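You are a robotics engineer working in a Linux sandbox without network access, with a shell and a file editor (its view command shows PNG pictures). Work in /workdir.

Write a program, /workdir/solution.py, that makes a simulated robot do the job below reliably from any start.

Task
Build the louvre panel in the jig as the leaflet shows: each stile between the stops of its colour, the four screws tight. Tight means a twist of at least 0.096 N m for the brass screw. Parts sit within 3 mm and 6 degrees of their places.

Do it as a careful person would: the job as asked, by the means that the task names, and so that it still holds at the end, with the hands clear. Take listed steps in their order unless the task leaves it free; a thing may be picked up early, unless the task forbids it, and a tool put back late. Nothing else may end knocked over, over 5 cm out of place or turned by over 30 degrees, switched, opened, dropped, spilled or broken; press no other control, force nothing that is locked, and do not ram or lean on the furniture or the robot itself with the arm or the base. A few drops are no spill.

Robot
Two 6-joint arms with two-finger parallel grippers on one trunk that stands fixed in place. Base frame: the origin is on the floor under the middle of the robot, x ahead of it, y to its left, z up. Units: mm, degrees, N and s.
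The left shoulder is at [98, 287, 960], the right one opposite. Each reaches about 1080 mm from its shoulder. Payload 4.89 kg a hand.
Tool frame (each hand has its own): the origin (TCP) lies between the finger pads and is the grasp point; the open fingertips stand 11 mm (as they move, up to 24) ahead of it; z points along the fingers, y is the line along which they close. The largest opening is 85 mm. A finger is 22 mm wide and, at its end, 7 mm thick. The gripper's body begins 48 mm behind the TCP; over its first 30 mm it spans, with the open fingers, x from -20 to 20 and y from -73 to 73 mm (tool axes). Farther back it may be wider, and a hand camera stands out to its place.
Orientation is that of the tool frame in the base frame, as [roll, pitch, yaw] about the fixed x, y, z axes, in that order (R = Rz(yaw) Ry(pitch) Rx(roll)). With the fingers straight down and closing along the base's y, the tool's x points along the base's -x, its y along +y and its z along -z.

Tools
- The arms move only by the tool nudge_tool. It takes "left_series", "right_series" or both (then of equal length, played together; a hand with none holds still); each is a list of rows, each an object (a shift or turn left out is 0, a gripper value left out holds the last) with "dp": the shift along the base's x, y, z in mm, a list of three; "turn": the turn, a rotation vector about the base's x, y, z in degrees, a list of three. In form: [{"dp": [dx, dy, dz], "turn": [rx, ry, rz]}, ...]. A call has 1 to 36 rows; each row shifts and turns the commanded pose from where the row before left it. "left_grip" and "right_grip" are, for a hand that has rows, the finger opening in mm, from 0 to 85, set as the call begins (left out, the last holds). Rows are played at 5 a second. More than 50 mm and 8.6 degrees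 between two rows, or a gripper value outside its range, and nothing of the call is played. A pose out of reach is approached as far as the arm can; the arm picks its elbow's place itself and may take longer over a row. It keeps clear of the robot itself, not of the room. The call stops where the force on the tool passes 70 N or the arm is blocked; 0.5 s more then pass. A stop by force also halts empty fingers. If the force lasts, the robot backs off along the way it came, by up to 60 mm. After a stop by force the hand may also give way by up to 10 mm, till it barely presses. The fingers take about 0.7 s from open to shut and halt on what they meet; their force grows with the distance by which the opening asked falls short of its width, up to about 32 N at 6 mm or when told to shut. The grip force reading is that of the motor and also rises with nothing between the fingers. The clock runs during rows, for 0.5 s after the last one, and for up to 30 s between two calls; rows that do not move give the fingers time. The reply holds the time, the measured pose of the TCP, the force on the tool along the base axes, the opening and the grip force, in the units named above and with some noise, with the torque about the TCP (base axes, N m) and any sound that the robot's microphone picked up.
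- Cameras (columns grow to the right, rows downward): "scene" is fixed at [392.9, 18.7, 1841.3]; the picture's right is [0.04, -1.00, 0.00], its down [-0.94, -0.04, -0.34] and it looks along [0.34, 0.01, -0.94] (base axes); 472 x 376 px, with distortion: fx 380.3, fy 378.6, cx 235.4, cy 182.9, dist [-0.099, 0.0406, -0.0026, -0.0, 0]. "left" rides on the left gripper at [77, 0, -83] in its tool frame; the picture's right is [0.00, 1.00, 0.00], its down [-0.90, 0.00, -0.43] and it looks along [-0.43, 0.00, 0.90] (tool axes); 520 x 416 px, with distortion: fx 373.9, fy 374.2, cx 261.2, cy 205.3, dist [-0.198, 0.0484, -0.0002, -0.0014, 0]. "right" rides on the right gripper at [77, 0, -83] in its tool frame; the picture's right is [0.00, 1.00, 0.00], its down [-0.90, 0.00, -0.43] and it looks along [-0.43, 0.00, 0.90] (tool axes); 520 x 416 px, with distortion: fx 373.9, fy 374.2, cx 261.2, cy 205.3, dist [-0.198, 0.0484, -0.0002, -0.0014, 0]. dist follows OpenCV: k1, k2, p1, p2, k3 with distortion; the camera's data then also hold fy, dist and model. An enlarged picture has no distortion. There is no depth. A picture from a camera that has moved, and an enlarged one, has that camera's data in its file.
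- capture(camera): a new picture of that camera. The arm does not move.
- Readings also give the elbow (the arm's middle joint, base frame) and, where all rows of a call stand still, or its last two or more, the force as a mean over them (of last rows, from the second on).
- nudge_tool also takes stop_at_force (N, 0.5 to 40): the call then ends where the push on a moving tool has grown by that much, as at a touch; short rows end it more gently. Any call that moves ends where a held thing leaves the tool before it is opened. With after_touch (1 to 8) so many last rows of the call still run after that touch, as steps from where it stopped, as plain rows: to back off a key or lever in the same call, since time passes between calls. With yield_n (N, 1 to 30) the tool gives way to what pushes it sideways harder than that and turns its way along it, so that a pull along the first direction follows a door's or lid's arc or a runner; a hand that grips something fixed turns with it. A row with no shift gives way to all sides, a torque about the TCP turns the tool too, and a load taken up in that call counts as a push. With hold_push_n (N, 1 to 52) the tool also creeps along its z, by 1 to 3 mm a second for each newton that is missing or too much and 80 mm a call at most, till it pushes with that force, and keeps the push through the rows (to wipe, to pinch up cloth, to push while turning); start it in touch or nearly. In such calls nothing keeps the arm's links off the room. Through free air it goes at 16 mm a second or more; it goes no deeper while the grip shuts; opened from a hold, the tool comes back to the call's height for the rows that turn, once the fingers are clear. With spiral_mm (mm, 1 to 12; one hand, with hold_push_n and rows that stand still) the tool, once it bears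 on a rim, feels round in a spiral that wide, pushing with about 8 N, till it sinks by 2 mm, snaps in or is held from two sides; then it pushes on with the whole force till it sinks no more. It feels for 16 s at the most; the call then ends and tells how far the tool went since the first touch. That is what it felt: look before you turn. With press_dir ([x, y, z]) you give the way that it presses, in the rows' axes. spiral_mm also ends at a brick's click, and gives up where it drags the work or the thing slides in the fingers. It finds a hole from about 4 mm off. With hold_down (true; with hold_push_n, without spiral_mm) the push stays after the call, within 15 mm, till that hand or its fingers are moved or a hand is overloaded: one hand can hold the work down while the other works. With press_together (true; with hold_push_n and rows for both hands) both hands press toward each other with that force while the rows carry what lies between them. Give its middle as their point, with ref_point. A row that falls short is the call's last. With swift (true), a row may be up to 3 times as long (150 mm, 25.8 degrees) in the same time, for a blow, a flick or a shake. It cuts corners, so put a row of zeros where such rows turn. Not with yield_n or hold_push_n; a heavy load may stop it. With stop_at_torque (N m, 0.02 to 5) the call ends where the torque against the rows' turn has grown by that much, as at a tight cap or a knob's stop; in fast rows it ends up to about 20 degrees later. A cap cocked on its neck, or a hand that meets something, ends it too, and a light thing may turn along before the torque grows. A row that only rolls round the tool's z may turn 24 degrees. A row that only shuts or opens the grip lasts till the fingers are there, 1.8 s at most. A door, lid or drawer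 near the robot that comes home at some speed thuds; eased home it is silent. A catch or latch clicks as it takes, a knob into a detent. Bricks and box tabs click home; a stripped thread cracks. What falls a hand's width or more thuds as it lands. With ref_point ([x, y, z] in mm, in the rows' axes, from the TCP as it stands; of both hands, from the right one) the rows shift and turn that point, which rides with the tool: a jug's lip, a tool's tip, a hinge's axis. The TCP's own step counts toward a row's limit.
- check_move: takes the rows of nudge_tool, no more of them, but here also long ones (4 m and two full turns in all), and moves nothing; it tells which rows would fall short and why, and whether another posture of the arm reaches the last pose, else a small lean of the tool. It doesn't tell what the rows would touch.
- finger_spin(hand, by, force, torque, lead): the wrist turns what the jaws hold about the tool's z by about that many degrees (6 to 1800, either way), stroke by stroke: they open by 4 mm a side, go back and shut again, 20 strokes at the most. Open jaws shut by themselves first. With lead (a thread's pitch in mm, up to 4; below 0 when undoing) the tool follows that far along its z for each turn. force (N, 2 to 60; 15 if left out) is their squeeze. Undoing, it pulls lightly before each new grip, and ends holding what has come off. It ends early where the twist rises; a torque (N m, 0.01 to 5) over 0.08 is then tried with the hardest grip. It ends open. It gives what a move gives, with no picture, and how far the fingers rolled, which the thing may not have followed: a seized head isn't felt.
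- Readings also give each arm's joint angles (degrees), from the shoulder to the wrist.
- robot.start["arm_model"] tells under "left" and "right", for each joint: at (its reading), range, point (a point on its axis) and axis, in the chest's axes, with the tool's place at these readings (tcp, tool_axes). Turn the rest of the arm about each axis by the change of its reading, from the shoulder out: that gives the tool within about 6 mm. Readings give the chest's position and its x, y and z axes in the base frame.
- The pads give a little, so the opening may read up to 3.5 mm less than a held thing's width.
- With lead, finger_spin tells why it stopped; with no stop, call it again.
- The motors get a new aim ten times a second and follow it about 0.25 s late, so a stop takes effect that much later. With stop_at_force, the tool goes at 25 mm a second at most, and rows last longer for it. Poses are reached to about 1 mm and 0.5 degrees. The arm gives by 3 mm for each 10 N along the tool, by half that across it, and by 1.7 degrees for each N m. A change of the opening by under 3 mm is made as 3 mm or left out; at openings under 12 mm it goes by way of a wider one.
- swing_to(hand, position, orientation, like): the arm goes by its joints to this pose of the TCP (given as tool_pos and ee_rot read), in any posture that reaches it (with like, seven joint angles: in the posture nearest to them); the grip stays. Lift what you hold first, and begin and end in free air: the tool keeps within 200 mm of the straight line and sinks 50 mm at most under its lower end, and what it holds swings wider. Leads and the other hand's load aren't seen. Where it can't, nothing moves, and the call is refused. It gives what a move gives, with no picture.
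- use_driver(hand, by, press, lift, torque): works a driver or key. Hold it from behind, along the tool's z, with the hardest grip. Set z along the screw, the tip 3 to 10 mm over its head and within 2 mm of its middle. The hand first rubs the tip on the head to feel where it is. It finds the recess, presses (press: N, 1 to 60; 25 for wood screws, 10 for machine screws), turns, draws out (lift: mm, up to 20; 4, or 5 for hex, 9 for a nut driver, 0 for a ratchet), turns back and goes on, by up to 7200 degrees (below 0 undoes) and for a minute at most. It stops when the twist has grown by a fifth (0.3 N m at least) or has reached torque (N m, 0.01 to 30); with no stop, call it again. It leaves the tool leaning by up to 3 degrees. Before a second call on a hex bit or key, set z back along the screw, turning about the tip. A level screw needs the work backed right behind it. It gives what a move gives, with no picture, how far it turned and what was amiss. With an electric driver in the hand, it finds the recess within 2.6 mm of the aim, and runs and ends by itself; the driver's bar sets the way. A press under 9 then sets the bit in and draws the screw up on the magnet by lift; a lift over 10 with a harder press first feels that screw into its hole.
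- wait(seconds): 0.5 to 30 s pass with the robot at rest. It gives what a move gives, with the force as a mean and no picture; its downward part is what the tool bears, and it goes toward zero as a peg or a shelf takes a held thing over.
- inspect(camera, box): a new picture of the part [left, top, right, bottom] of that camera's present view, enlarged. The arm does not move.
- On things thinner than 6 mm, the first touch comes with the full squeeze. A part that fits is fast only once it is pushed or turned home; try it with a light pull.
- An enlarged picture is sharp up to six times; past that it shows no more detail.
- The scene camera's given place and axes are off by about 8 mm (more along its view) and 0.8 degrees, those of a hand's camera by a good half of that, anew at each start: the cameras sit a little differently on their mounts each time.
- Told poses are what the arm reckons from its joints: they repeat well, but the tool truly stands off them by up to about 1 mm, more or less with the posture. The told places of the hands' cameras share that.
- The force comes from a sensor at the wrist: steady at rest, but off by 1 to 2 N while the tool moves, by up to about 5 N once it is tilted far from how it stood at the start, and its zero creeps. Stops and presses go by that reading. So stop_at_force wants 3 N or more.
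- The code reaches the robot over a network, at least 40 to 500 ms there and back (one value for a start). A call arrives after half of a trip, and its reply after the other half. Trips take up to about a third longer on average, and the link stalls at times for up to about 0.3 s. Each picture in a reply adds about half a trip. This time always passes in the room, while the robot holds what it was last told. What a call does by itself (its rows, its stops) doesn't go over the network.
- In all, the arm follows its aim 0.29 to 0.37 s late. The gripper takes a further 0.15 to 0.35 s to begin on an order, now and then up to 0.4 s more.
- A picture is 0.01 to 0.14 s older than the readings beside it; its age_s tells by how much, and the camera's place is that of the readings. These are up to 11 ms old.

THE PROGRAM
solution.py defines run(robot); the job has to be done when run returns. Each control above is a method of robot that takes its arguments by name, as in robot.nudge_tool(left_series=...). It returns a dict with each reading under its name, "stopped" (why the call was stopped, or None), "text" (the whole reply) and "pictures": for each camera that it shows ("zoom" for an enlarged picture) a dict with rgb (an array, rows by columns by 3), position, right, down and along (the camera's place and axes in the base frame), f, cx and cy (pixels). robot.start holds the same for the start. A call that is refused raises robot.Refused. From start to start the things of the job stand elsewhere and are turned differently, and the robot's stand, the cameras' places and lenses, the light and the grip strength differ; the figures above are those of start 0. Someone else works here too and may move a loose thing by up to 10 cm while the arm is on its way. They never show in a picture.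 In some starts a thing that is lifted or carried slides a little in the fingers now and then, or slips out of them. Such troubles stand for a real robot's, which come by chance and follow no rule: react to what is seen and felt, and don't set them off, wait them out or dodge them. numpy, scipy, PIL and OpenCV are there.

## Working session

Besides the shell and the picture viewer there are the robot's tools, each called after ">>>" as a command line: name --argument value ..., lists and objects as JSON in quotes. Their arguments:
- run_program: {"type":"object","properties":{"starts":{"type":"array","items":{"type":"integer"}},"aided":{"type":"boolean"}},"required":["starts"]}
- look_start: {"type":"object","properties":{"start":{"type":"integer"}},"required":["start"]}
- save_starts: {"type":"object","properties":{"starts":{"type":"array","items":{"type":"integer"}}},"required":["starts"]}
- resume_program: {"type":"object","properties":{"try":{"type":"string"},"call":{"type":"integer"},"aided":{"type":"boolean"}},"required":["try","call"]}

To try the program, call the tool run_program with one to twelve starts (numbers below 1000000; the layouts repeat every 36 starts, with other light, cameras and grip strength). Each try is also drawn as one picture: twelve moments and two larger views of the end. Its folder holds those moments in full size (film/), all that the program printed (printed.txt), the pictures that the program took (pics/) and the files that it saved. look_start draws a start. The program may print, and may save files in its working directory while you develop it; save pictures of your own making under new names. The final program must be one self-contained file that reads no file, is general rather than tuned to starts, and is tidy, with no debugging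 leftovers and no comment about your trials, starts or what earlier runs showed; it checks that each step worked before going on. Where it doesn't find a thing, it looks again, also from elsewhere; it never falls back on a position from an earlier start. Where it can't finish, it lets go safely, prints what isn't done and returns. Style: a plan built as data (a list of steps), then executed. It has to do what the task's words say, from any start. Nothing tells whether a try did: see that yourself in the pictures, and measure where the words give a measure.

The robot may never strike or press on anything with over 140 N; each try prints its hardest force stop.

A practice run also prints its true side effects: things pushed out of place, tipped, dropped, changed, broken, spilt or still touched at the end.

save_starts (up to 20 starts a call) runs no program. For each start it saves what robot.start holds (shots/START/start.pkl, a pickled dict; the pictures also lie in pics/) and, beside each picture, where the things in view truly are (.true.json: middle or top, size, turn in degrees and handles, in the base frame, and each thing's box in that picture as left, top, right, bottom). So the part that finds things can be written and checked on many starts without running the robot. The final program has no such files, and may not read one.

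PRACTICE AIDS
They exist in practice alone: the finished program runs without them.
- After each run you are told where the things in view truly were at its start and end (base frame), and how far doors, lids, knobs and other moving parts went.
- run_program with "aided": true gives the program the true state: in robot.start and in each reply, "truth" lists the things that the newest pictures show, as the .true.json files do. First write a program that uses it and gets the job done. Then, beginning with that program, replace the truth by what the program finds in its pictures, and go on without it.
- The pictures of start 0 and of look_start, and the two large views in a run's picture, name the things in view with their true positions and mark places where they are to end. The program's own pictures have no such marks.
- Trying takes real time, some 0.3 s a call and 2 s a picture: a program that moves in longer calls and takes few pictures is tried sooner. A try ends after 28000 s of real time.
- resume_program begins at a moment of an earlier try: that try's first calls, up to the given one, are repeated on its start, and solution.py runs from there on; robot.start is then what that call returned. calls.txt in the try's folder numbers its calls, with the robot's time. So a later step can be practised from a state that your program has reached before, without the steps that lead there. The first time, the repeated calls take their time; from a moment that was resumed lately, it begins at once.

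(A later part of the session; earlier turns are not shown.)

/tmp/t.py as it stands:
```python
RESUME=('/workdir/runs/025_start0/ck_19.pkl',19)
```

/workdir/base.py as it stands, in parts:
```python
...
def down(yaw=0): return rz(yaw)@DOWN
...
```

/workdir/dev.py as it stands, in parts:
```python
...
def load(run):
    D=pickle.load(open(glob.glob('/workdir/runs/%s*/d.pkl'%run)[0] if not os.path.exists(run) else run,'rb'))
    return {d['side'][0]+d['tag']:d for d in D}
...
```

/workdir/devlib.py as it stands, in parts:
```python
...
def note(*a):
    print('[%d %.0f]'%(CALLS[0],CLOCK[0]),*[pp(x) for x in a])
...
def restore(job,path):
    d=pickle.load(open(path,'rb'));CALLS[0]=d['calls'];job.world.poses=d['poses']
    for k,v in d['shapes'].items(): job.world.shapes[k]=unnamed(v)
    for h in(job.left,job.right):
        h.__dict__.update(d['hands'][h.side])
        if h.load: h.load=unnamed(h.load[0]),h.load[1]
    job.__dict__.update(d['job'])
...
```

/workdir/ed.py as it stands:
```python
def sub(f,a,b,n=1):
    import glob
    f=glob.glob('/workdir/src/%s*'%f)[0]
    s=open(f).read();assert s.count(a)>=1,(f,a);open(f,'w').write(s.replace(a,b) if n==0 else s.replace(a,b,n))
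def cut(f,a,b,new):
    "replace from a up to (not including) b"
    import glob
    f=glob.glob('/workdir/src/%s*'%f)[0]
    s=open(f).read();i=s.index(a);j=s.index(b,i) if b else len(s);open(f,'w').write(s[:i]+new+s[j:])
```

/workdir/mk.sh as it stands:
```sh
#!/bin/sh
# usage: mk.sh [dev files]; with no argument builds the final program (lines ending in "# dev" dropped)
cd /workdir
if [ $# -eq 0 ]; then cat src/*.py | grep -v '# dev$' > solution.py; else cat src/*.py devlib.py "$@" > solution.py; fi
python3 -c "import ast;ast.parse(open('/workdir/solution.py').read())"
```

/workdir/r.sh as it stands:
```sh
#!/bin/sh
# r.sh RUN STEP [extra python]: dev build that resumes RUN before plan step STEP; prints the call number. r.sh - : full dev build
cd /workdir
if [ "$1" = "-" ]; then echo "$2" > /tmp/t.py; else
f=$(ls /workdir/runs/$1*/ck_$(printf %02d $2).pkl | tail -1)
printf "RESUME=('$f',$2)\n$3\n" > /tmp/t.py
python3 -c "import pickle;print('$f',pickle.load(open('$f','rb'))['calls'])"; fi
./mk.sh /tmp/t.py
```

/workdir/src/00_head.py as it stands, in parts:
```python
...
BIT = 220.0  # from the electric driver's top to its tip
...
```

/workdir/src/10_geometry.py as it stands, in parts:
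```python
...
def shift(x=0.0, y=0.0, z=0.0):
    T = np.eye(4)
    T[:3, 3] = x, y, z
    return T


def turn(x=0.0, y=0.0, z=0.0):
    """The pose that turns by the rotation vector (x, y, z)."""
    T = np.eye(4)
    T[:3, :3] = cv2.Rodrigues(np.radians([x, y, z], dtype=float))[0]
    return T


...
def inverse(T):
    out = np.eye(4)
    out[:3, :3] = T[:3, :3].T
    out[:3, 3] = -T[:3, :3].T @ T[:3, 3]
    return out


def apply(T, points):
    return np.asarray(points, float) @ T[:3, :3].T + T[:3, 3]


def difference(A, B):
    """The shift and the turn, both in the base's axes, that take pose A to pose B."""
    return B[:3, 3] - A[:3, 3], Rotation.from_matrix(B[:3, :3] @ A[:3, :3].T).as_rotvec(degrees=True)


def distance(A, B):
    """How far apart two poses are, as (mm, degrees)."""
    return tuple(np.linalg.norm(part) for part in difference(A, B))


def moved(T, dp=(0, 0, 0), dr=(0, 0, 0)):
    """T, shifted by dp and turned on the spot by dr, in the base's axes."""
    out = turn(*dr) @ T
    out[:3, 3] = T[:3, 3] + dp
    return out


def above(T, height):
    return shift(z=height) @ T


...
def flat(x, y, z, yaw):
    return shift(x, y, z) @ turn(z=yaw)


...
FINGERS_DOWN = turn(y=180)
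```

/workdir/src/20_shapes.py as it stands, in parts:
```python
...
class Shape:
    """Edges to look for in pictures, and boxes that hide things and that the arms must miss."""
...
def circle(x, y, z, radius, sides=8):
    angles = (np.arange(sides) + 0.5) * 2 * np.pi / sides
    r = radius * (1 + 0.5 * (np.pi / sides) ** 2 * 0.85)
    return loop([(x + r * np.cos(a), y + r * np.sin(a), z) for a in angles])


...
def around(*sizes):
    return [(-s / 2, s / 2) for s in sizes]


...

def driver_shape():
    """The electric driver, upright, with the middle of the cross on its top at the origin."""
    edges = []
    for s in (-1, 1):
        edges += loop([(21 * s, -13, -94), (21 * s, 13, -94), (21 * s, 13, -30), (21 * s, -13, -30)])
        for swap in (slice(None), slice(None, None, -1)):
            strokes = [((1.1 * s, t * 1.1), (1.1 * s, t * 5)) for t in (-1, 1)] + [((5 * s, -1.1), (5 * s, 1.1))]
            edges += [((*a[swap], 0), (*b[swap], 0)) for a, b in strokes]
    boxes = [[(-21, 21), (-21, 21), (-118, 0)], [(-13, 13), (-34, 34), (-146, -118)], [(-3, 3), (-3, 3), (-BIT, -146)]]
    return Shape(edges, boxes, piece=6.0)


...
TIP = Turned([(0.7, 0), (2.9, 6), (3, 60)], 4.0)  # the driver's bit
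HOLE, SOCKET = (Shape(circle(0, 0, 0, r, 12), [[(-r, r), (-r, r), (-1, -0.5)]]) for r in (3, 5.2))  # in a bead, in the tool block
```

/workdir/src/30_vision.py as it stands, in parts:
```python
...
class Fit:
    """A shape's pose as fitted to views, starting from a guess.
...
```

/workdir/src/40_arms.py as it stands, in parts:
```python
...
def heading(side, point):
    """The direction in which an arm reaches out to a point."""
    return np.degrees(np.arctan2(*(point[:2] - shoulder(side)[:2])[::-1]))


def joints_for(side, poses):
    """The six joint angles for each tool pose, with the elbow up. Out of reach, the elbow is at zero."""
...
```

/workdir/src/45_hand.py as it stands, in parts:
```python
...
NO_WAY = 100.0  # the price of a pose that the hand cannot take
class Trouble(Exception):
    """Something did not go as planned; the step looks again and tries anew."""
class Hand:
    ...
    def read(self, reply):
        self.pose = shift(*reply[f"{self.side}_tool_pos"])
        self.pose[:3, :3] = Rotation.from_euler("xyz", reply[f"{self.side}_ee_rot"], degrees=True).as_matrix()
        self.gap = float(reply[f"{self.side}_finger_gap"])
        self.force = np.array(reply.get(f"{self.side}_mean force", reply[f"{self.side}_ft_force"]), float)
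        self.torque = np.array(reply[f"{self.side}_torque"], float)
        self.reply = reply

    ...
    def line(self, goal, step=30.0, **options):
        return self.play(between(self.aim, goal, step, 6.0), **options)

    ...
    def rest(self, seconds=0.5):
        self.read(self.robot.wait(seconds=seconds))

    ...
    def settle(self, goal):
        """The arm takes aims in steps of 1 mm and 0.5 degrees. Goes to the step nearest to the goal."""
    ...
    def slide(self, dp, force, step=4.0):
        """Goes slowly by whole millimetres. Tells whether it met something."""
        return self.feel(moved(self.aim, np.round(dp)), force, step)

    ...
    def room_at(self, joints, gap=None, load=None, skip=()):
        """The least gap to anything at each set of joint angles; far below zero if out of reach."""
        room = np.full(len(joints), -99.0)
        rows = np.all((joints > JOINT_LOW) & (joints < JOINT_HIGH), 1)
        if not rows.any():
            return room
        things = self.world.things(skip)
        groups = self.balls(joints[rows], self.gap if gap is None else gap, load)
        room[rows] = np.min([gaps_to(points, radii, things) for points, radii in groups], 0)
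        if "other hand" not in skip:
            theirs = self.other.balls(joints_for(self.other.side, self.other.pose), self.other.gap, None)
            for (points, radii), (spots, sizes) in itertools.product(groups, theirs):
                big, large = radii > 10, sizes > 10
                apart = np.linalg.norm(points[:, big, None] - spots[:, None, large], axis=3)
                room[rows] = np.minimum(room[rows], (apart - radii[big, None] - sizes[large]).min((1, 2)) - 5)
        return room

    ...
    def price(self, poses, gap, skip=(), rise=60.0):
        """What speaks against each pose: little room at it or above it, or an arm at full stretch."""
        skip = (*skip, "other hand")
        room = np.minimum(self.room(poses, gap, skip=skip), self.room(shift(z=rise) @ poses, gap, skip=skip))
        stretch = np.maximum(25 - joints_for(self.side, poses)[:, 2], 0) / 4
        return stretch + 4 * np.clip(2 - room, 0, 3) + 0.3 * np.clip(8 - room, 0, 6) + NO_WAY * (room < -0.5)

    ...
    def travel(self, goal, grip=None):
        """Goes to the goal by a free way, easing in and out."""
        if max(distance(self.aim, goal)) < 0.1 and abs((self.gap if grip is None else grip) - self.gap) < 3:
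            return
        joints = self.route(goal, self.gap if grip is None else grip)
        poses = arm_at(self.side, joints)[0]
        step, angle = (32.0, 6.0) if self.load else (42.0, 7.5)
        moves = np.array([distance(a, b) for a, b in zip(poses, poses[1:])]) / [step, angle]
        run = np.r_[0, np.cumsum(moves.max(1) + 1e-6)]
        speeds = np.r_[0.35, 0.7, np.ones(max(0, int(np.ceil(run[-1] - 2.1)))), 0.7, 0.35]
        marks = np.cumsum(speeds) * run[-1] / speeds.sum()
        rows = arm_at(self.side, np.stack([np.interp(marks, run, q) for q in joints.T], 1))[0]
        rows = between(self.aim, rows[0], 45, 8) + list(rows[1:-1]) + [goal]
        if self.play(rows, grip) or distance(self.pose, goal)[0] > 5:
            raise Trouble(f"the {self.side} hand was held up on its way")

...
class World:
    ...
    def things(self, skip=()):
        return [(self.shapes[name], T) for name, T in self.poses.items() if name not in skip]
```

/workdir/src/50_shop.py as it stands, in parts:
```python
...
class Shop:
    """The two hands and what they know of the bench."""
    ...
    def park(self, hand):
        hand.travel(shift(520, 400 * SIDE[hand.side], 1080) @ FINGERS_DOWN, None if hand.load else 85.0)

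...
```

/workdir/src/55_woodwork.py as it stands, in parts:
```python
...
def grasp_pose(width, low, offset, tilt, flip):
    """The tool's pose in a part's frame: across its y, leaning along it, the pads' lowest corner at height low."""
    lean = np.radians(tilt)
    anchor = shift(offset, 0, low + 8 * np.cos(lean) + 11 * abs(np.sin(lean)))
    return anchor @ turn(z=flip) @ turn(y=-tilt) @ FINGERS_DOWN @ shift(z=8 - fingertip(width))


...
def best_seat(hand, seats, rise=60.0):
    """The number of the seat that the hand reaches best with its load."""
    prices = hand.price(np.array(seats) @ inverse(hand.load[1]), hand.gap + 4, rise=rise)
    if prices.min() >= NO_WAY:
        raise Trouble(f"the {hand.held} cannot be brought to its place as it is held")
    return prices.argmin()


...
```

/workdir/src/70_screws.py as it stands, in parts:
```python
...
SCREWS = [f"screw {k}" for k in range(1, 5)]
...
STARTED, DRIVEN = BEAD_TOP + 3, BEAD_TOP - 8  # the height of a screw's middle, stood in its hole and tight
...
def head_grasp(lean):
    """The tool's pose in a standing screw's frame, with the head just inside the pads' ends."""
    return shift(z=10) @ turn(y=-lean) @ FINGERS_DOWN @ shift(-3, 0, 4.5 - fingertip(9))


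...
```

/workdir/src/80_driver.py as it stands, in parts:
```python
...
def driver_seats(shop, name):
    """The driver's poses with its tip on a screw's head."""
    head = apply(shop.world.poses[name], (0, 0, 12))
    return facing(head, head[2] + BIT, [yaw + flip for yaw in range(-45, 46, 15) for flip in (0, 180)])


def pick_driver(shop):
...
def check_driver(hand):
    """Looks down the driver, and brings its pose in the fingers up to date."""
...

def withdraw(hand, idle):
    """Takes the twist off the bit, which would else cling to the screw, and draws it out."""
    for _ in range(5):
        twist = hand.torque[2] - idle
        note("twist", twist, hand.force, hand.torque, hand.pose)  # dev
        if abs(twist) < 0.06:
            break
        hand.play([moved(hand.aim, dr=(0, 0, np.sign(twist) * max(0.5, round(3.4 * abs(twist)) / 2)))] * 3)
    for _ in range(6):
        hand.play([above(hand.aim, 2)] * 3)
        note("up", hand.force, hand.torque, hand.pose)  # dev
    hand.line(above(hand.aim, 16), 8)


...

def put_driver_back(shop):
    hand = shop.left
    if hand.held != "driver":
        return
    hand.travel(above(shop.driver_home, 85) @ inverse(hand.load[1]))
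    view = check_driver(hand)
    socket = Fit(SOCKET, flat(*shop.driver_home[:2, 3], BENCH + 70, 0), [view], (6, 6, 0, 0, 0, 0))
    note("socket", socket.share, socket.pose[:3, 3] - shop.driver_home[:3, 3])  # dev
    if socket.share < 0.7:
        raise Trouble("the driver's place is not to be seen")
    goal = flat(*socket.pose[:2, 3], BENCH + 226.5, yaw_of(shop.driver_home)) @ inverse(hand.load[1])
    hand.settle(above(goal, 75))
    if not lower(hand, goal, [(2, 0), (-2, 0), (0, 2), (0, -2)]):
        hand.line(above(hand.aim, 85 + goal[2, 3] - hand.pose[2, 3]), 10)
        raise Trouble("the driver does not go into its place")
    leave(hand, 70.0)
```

```bash
cd /workdir && python3 - <<'EOF'
from ed import *
sub('20','''HOLE, SOCKET = (Shape(circle(0, 0, 0, r, 12), [[(-r, r), (-r, r), (-1, -0.5)]]) for r in (3, 5.2))  # in a bead, in the tool block''',
'''HOLE, SOCKET, HEAD = ring(3), ring(5.2), ring(3.7)  # in a bead, in the tool block, on top of a screw''')
sub('20','''def driver_shape():''','''def ring(radius):
    return Shape(circle(0, 0, 0, radius, 12), [[*around(2 * radius, 2 * radius), (-1, -0.5)]])


def driver_shape():''')
sub('45','''        things = self.world.things(skip)
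''','''        things = self.world.things(skip)
        if self.other.load and "other hand" not in skip:
            things.append((self.other.load[0], self.other.pose @ self.other.load[1]))
''')
sub('45','''        """Goes to the goal by a free way, easing in and out."""
''','''        """Goes to the goal by a free way, easing in and out."""
        if distance(self.aim, self.pose)[0] > 2.5:
            self.aim = self.pose
''')
cut('80','def withdraw','def put_driver_back','''def hold_bead(shop, name):
    """Sets the right hand's shut fingertips on the bead, beside a screw and the driver."""
    hand = shop.right
    x, y, _ = apply(inverse(hand.jig), shop.world.poses[name][:3, 3])
    options = [(abs(apart - 60) / 10 + abs(lean - 40) / 8 + abs(yaw - 90) / 15,
                hand.jig @ flat(90 * np.sign(x), y - apart, 44, yaw) @ turn(z=flip) @ grasp_pose(0, 0, 0, tilt, 0))
               for apart in (50, 80) if y - apart > -128 for lean in (24, 32, 40, 50, 60) for yaw in range(30, 121, 15)
               for flip, tilt in ((0, lean), (180, -lean))]
    costs, poses = (np.array(part) for part in zip(*options))
    room = hand.room(shift(z=25) @ poses, 0.0)
    costs += hand.price(shift(z=6) @ poses, 0.0, rise=20.0) + np.maximum(22 - room, 0) + NO_WAY * (room < 8)
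    note("hold", costs.min(), room[costs.argmin()], poses[costs.argmin()])  # dev
    if costs.min() < NO_WAY:
        hand.travel(above(poses[costs.argmin()], 20), 0.0)
        if not hand.slide((0, 0, -16), 5.0):
            hand.slide((0, 0, -9), 4.0, 1.0)
        hand.line(above(hand.aim, -1))
        note("holding", hand.force, np.r_[difference(poses[costs.argmin()], hand.pose)])  # dev


def withdraw(shop, name, idle):
    """Draws the bit out. It clings to the screw, so the twist is taken off it and the other hand holds the work down."""
    hand = shop.left
    try:
        hold_bead(shop, name)
    finally:
        hand.rest()
        for _ in range(3):
            twist = hand.torque[2] - idle
            note("twist", twist, hand.force, hand.torque, hand.pose)  # dev
            if abs(twist) < 0.08:
                break
            hand.play([moved(hand.aim, dr=(0, 0, np.round(9 * twist) / 2))] * 2)
        hand.line(above(hand.aim, 14), 2)
        hand.line(above(hand.aim, 18), 9)
        hand.aim = hand.pose
        note("out", hand.force, hand.pose, hand.reply["right_ft_force"])  # dev
    shop.right.line(above(shop.right.aim, 20), 10)
    shop.park(shop.right)


def tighten(shop, name):
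    hand, world = shop.left, shop.world
    shop.park(shop.right)
    if hand.held != "driver":
        pick_driver(shop)
    way = best_seat(hand, [above(seat, 2) for seat in driver_seats(shop, name)], 20.0)
    hand.travel(above(driver_seats(shop, name)[way], 22) @ inverse(hand.load[1]))
    head = Fit(HEAD, above(world.poses[name], 12), [check_driver(hand)], (1.5, 1.5, 0, 0, 0, 0))
    note("head", head.share, head.pose[:3, 3] - world.poses[name][:3, 3])  # dev
    if head.share > 0.75:
        world.poses[name][:2, 3] = head.pose[:2, 3]
    dx, dy = ((0, 0), (0, 0), (1, 0), (-1, 0), (0, 1), (0, -1))[shop.tries % 6]
    goal = driver_seats(shop, name)[way] @ shift(dx, dy) @ inverse(hand.load[1])
    hand.line(above(goal, 6), 6)
    hand.settle(above(goal, 6))
    hand.slide((0, 0, -10), 4.0, 1.0)
    idle, height, tight = hand.torque[2], np.inf, False
    while height - hand.pose[2, 3] > 1.0 and not tight:
        height = hand.pose[2, 3]
        hand.play([hand.aim] * 15, hold_push_n=10, press_dir=[0, 0, -1])
        tight = "click" in str(hand.reply.get("heard")) or abs(hand.torque[2] - idle) > 0.25
        note("drive", hand.force, hand.torque, np.r_[difference(goal, hand.pose)], hand.gap)  # dev
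    sunk = apply(hand.pose @ hand.load[1], (0, 0, -BIT))[2] - 10
    world.poses[name][2, 3] = np.clip(sunk, DRIVEN, STARTED)
    note("SUNK", name, tight, sunk)  # dev
    withdraw(shop, name, idle)
    if not tight or sunk > DRIVEN + 3:
        raise Trouble("the screw has not been driven home")


''')
EOF
cat > /tmp/th.py <<'EOF'
import glob,pickle
for f in sorted(glob.glob('/workdir/src/*.py')): exec(compile(open(f).read(),f,'exec'))
exec(open('/workdir/devlib.py').read())
class R:
    start={f'{s}_{k}':v for s in('left','right') for k,v in dict(tool_pos=[500,0,1000],ee_rot=[180,0,180],finger_gap=85,ft_force=[0,0,0],torque=[0,0,0]).items()}
import copy
for dx,dy in((0,0),(50,-150),(50,0),(0,-150)):
  shop=Shop(R());restore(shop,'/workdir/runs/027_start0/ck_20.pkl')
  S=shift(dx,dy)
  for k in shop.world.poses:
    if k!='bench': shop.world.poses[k]=S@shop.world.poses[k]
  for h in(shop.left,shop.right): h.jig=S@h.jig
  for name in SCREWS:
    L=shop.left;r=shop.right
    way=best_seat(L,[above(seat,2) for seat in driver_seats(shop,name)],20.)
    L.pose=L.aim=above(driver_seats(shop,name)[way],-12)@inverse(L.load[1])
    r.pose=r.aim=shift(520,-400,1080)@FINGERS_DOWN;r.gap=85
    def play(poses,grip=None,**k):
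        r.aim=r.pose=poses[-1]
        if grip is not None: r.gap=grip
        if len(poses)>12: print('rows',len(poses))
        return False
    r.play=play
    try: hold_bead(shop,name);r.line(above(r.aim,24));shop.park(r)
    except Trouble as t: print(t)
EOF
python3 /tmp/th.py | grep -v holding
```

```text
[758 0] hold 1.72 24.59 <[869.  -79.6 821.5] r[-180.   40.  -90.]>
rows 16
rows 16
[758 0] hold 1.44 25.52 <[869.1  60.  821.5] r[-180.   40.  -90.]>
rows 18
rows 19
[758 0] hold 1.26 26.14 <[689.  -79.8 821.5] r[-180.   40.  -90.]>
rows 15
rows 15
[758 0] hold 1.47 25.45 <[689.1  60.1 821.5] r[-180.   40.  -90.]>
rows 16
rows 16Traceback (most recent call last):
  File "/tmp/th.py", line 15, in <module>
    way=best_seat(L,[above(seat,2) for seat in driver_seats(shop,name)],20.)
  File "/workdir/src/55_woodwork.py", line 73, in best_seat
    raise Trouble(f"the {hand.held} cannot be brought to its place as it is held")
Trouble: the driver cannot be brought to its place as it is held
```

```bash
cd /workdir && sed -i "s/    L=shop.left;r=shop.right/    L=shop.left;r=shop.right;L.load=(DRIVER,inverse(shift(z=-22) @ turn(y=-24) @ FINGERS_DOWN))/" /tmp/th.py && python3 /tmp/th.py | grep -v -E 'holding|rows' | tail -13; ./r.sh -
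```

```text
[758 0] hold 1.72 24.59 <[869.  -79.6 821.5] r[-180.   40.  -90.]>
[758 0] hold 1.44 25.52 <[869.1  60.  821.5] r[-180.   40.  -90.]>
[758 0] hold 1.26 26.14 <[689.  -79.8 821.5] r[-180.   40.  -90.]>
[758 0] hold 1.47 25.45 <[689.1  60.1 821.5] r[-180.   40.  -90.]>
Traceback (most recent call last):
  File "/tmp/th.py", line 15, in <module>
    way=best_seat(L,[above(seat,2) for seat in driver_seats(shop,name)],20.)
  File "/workdir/src/55_woodwork.py", line 73, in best_seat
    raise Trouble(f"the {hand.held} cannot be brought to its place as it is held")
Trouble: the driver cannot be brought to its place as it is held
```

```bash
cd /workdir && cat > /tmp/th2.py <<'EOF'
exec(open('/tmp/th.py').read().split('import copy')[0])
shop=Shop(R());restore(shop,'/workdir/runs/027_start0/ck_20.pkl')
print(shop.right.jig[:3,3])
S=shift(50,-150)
for k in shop.world.poses:
    if k!='bench': shop.world.poses[k]=S@shop.world.poses[k]
L=shop.left
for lean in(20,22,24,26,28,32):
    g=shift(z=-22) @ turn(y=-lean) @ FINGERS_DOWN
    seats=np.array([above(seat,2) for seat in driver_seats(shop,'screw 1')])
    print(lean,joints_for('left',seats@g)[::2,2].round(0),joints_for('left',shift(z=20)@seats@g)[::2,2].round(0),joints_for('left',shift(z=32)@seats@g)[::2,2].round(0),L.price(seats@g,46,rise=20).min())
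EOF
python3 /tmp/th2.py
```

```text
[779.07  50.61 752.  ]
20 [0. 0. 0. 0. 0. 0. 0.] [0. 0. 0. 0. 0. 0. 0.] [0. 0. 0. 0. 0. 0. 0.] 120.05
22 [0. 0. 0. 0. 0. 0. 0.] [0. 0. 0. 0. 0. 0. 0.] [0. 0. 0. 0. 0. 0. 0.] 120.05
24 [0. 0. 0. 0. 0. 0. 0.] [0. 0. 0. 0. 0. 0. 0.] [0. 0. 0. 0. 0. 0. 0.] 120.05
26 [0. 0. 0. 0. 0. 0. 0.] [0. 0. 0. 0. 0. 0. 0.] [0. 0. 0. 0. 0. 0. 0.] 120.05
28 [0. 0. 0. 0. 0. 0. 0.] [0. 0. 0. 0. 0. 0. 0.] [0. 0. 0. 0. 0. 0. 0.] 120.05
32 [0. 0. 0. 0. 0. 0. 0.] [0. 0. 0. 0. 0. 0. 0.] [0. 0. 0. 0. 0. 0. 0.] 120.05
```

```bash
cd /workdir && python3 - <<'EOF'
import json,glob,collections
C=collections.defaultdict(list)
for s in range(36):
    f=glob.glob(f'shots/{s}/pics/*scene*.true.json')
    if not f: print('none',s);continue
    d=json.load(open(f[0]))
    if s==0: print(str(d)[:700])
    things=d if isinstance(d,list) else d.get('things',d)
    for t in things:
        if 'jig' in t['name']: C[tuple(int(round(v,-1)) for v in (t.get('middle') or t.get('top'))[:2])].append(s)
print(dict(C))
EOF
```

```text
{'time_s': 0.0, 'things': [{'name': 'red-tipped stile', 'centre': [796.0, -178.0, 758.0], 'size': [270.0, 30.0, 36.0], 'yaw': -1.0, 'tilt': 0, 'foot_top_z': [740.0, 776.0], 'box': [294, 140, 307, 201]}, {'name': 'louvre rail', 'centre': [849.0, -435.0, 758.0], 'size': [30.0, 169.0, 36.0], 'yaw': -84.0, 'tilt': 0, 'foot_top_z': [740.0, 776.0], 'box': [371, 145, 392, 198]}, {'name': 'cover bead', 'centre': [757.0, -305.0, 754.0], 'size': [270.0, 30.0, 8.0], 'yaw': 0.0, 'tilt': 0, 'foot_top_z': [750.0, 758.0], 'box': [334, 156, 346, 181]}, {'name': 'blue-tipped stile', 'centre': [808.0, -233.0, 758.0], 'size': [270.0, 30.0, 36.0], 'yaw': -180.0, 'tilt': 0, 'foot_top_z': [740.0, 776.0], 'box': [
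{}
```

```bash
cd /workdir && python3 - <<'EOF'
import json,glob,collections
C=collections.defaultdict(list);N=collections.Counter()
for s in range(36):
    for f in glob.glob(f'shots/{s}/pics/*.true.json'):
        for t in json.load(open(f))['things']:
            N[t['name']]+=1
            if 'stile' in t['name'] and 'red' in t['name'] and 'scene' in f: print(s,t['centre'],end=' | ')
print(N)
EOF
grep -il "jig" *.py /tmp/*.py | head -30; ls shots/21 shots/21/pics
```

```text
0 [796.0, -178.0, 758.0] | 1 [853.0, -311.0, 758.0] | 2 [776.0, -204.0, 758.0] | 3 [783.0, -215.0, 758.0] | 4 [767.0, -274.0, 758.0] | 5 [838.0, -255.0, 758.0] | 6 [792.0, -161.0, 758.0] | 7 [805.0, -266.0, 758.0] | 8 [760.0, -248.0, 758.0] | 9 [869.0, -316.0, 758.0] | 10 [815.0, -259.0, 758.0] | 11 [787.0, -261.0, 758.0] | 12 [783.0, -265.0, 758.0] | 13 [819.0, -215.0, 758.0] | 14 [813.0, -220.0, 758.0] | 15 [758.0, -203.0, 758.0] | 16 [771.0, -162.0, 758.0] | 17 [774.0, -264.0, 758.0] | 18 [768.0, -202.0, 758.0] | 19 [852.0, -211.0, 758.0] | 20 [828.0, -305.0, 758.0] | 21 [825.0, -330.0, 758.0] | 22 [771.0, -312.0, 758.0] | 23 [804.0, -223.0, 758.0] | 24 [829.0, -271.0, 758.0] | 25 [841.0, -165.0, 758.0] | 26 [811.0, -276.0, 758.0] | 27 [856.0, -282.0, 758.0] | 28 [764.0, -273.0, 758.0] | 29 [763.0, -267.0, 758.0] | 30 [760.0, -264.0, 758.0] | 31 [837.0, -256.0, 758.0] | 32 [807.0, -167.0, 758.0] | 33 [919.0, -312.0, 758.0] | 34 [836.0, -180.0, 758.0] | 35 [812.0, -265.0, 758.0] | Counter({'louvre slat': 648, 'brass screw': 399, 'cover bead': 216, 'louvre rail': 213, 'red-tipped stile': 108, 'blue-tipped stile': 108, 'cross screwdriver': 30, 'electric cross screwdriver': 3, 'slat comb': 3})
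c1.py
c4.py
devlib.py
f1.py
f3.py
m1.py
m2.py
q7.py
solution.py
t2.py
t3.py
/tmp/th.py
/tmp/th2.py
shots/21:
pics
start.pkl

shots/21/pics:
000_left.json
000_left.png
000_left.true.json
000_right.json
000_right.png
000_right.true.json
000_scene.json
000_scene.png
000_scene.true.json
```

```bash
cd /workdir && python3 - <<'EOF'
import pickle
C=pickle.load(open('cal.pkl','rb'))
for k,v in C.items():
    if k[1]=='r': print(k,v[1][:3,3].round())
EOF
```

```text
(0, 'r') [779.  51. 752.]
(9, 'r') [ 778. -101.  752.]
(21, 'r') [ 828. -100.  752.]
(22, 'r') [ 778. -100.  752.]
(24, 'r') [828. -51. 752.]
(32, 'r') [778.  50. 752.]
(33, 'r') [ 828. -100.  752.]
```

```bash
cd /workdir && cat > /tmp/th3.py <<'EOF'
exec(open('/tmp/th.py').read().split('import copy')[0])
for jx in(778,828):
  for jy in(50,0,-50,-100):
    out=[]
    for side in('left','right'):
      for hy in(-70,70):
        p=np.array([jx+95,jy+hy,0.]);res=[]
        for depth,up in((22,25),(40,25)):
          for lean in range(0,70):
            T=flat(p[0],p[1],811+up+BIT,heading(side,p))@shift(z=-depth)@turn(y=-lean)@FINGERS_DOWN
            if joints_for(side,T)[0,2]>12: break
          res.append(lean)
        out.append((side[0],hy,res))
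    print(jx,jy,out)
EOF
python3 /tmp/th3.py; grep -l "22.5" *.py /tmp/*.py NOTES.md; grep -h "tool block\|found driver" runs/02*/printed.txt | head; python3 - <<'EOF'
import json,glob
for s in range(36):
    for f in glob.glob(f'/workdir/shots/{s}/pics/*.true.json'):
        for t in json.load(open(f))['things']:
            if 'electric' in t['name']: print(s,t)
EOF
```

```text
778 50 [('l', -70, [14, 13]), ('l', 70, [2, 1]), ('r', -70, [10, 9]), ('r', 70, [25, 24])]
778 0 [('l', -70, [19, 18]), ('l', 70, [6, 4]), ('r', -70, [6, 4]), ('r', 70, [19, 18])]
778 -50 [('l', -70, [25, 24]), ('l', 70, [10, 9]), ('r', -70, [2, 1]), ('r', 70, [14, 13])]
778 -100 [('l', -70, [33, 31]), ('l', 70, [15, 14]), ('r', -70, [0, 0]), ('r', 70, [9, 8])]
828 50 [('l', -70, [24, 22]), ('l', 70, [12, 10]), ('r', -70, [20, 18]), ('r', 70, [36, 35])]
828 0 [('l', -70, [30, 28]), ('l', 70, [15, 14]), ('r', -70, [15, 14]), ('r', 70, [30, 28])]
828 -50 [('l', -70, [36, 35]), ('l', 70, [20, 18]), ('r', -70, [12, 10]), ('r', 70, [24, 22])]
828 -100 [('l', -70, [45, 44]), ('l', 70, [25, 23]), ('r', -70, [9, 7]), ('r', 70, [19, 17])]
[164 322] found driver <[833.5 577.2 966.8] r[ 0.2  0.1 16.8]>
[164 322] tool block 0.93 <[793.1 566.7 740. ] r[ 0.   0.  17.2]>
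[53 94] found driver <[833.7 577.3 966.9] r[ 0.2  0.2 16.8]>
[53 94] tool block 0.94 <[792.9 566.7 740. ] r[ 0.   0.  17.2]>
[658 1275] found driver <[833.6 577.4 967.3] r[ 0.4  0.2 17.3]>
[658 1275] tool block 0.92 <[792.8 566.5 740. ] r[ 0.   0.  17.3]>
[694 1336] found driver <[833.6 577.2 967.2] r[ 0.4  0.1 17.3]>
[694 1336] tool block 0.90 <[792.9 566.7 740. ] r[ 0.   0.  17.3]>
[741 657] found driver <[833.4 577.4 967.2] r[ 0.4  0.  17.3]>
[741 657] tool block 0.92 <[792.8 566.9 740. ] r[ 0.   0.  17.3]>
19 {'name': 'electric cross screwdriver', 'centre': [823.0, 521.0, 899.0], 'size': [42.0, 42.0, 134.0], 'yaw': 10.0, 'tilt': 0, 'foot_top_z': [832.0, 966.0], 'box': [136, 75, 156, 102]}
19 {'name': 'electric cross screwdriver', 'centre': [823.0, 521.0, 899.0], 'size': [42.0, 42.0, 134.0], 'yaw': 10.0, 'tilt': 0, 'foot_top_z': [832.0, 966.0]}
19 {'name': 'electric cross screwdriver', 'centre': [823.0, 521.0, 899.0], 'size': [42.0, 42.0, 134.0], 'yaw': 10.0, 'tilt': 0, 'foot_top_z': [832.0, 966.0], 'box': [403, 414, 425, 432]}
```

```bash
cd /workdir && ls runs/017*/ | head -40; ls runs/027*/ | grep -v ck_ | head -30; ls runs/025*/ | grep -i driver; cat show.py
```

```text
calls.txt
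film
film.png
pics
printed.txt
solution.py
v0202_m0.pkl
v0205_m1.pkl
v0206_z1.pkl
v0209_m2.pkl
v0210_z2.pkl
v0213_m4.pkl
v0214_z4.pkl
v0217_m5.pkl
v0218_z5.pkl
v0221_m6.pkl
v0222_z6.pkl
v0225_m7.pkl
v0226_z7.pkl
v0229_m8.pkl
v0232_m9.pkl
v0235_m10.pkl
v0236_z10.pkl
calls.txt
film
film.png
pics
printed.txt
solution.py
v0729_hover_driver.pkl
v0737_load_driver.pkl
v0757_driven.pkl
v0763_load_driver.pkl
v0785_driven.pkl
v0789_load_driver.pkl
v0812_driven.pkl
v0816_load_driver.pkl
v0836_driven.pkl
v0840_load_driver.pkl
v0729_hover_driver.pkl
v0737_load_driver.pkl
v0751_load_driver.pkl
v0756_load_driver.pkl
v0761_load_driver.pkl
v0765_load_driver.pkl
v0770_load_driver.pkl
v0774_load_driver.pkl
from dev import *
fs=sorted(f for a in sys.argv[3:] for f in glob.glob('runs/'+a))
save([label(kept(f).rgb if f.endswith('pkl') else np.array(Image.open(f).convert('RGB')),os.path.basename(f)[:-4]) for f in fs],int(sys.argv[1]),scale=float(sys.argv[2]))
```

```bash
cd /workdir && python3 show.py 3 1 '017*/v0205*' '017*/v0209*' '017*/v0213*' '017*/v0217*' '027*/v0729*' '027*/v0789*'
```

```text
(no output)
```

View /workdir/pics/s.png

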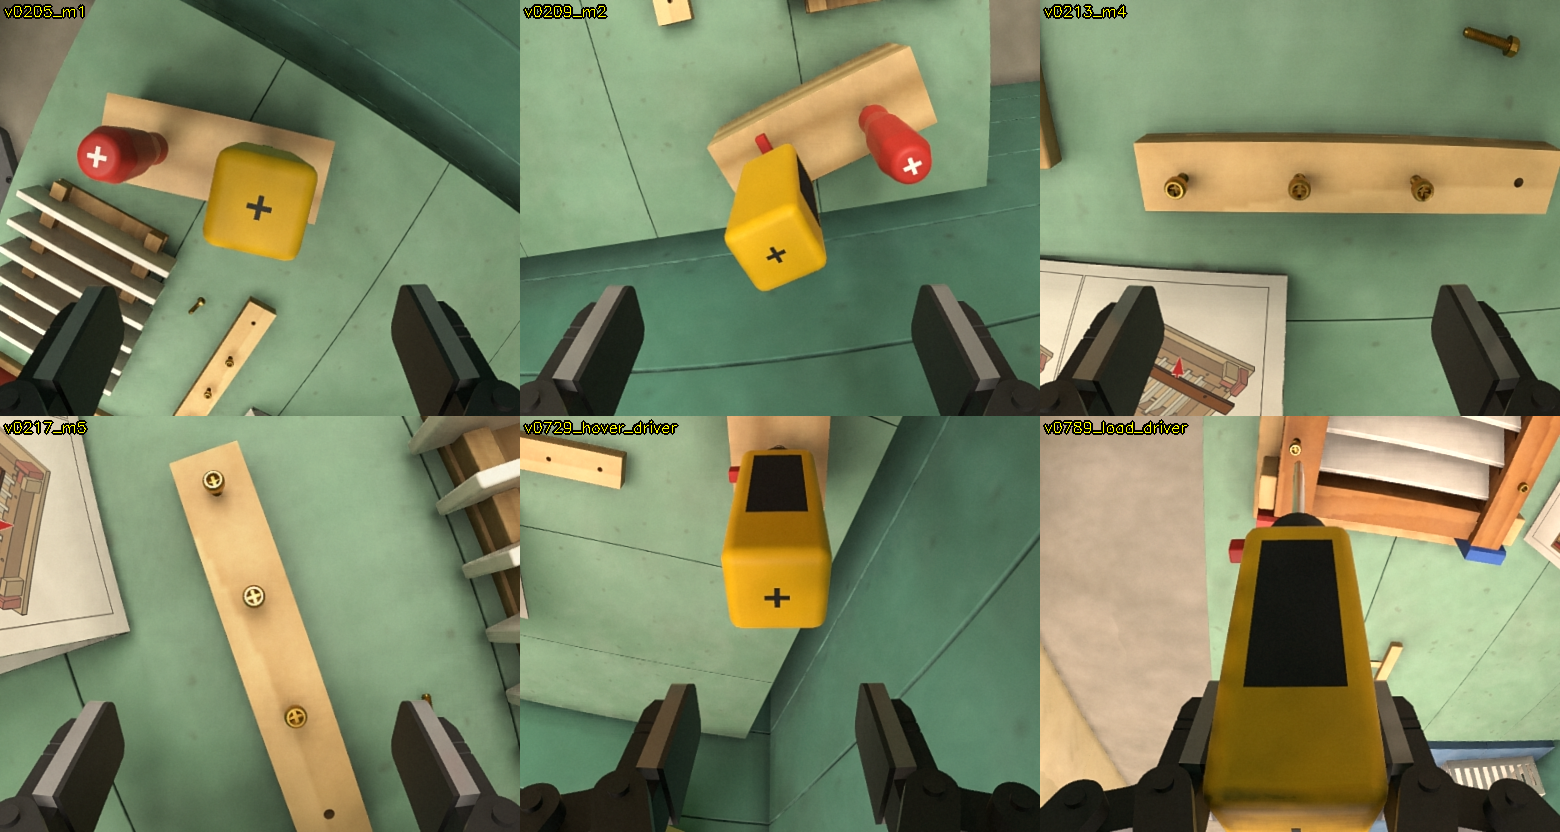

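```bash
cd /workdir && cat > /tmp/th3.py <<'EOF'
exec(open('/tmp/th.py').read().split('import copy')[0])
for jx in(778,828):
  for jy in(50,0,-50,-100):
    out=[]
    for hx,hy in((95,-70),(95,70),(-95,-70)):
        p=np.array([jx+hx,jy+hy,0.]);res=[]
        for up in(0,31):
          for lean in range(0,70):
            T=flat(p[0],p[1],799+up,heading('left',p))@head_grasp(lean)
            if joints_for('left',T)[0,2]>10: break
          res.append(lean)
        out.append((hx,hy,res))
    print(jx,jy,out)
EOF
python3 /tmp/th3.py
```

```text
778 50 [(95, -70, [3, 4]), (95, 70, [0, 0]), (-95, -70, [0, 0])]
778 0 [(95, -70, [8, 9]), (95, 70, [0, 0]), (-95, -70, [0, 0])]
778 -50 [(95, -70, [14, 15]), (95, 70, [0, 0]), (-95, -70, [0, 0])]
778 -100 [(95, -70, [21, 22]), (95, 70, [4, 5]), (-95, -70, [0, 0])]
828 50 [(95, -70, [13, 13]), (95, 70, [1, 2]), (-95, -70, [0, 0])]
828 0 [(95, -70, [18, 19]), (95, 70, [4, 5]), (-95, -70, [0, 0])]
828 -50 [(95, -70, [25, 25]), (95, 70, [9, 10]), (-95, -70, [0, 0])]
828 -100 [(95, -70, [33, 33]), (95, 70, [14, 14]), (-95, -70, [0, 0])]
```

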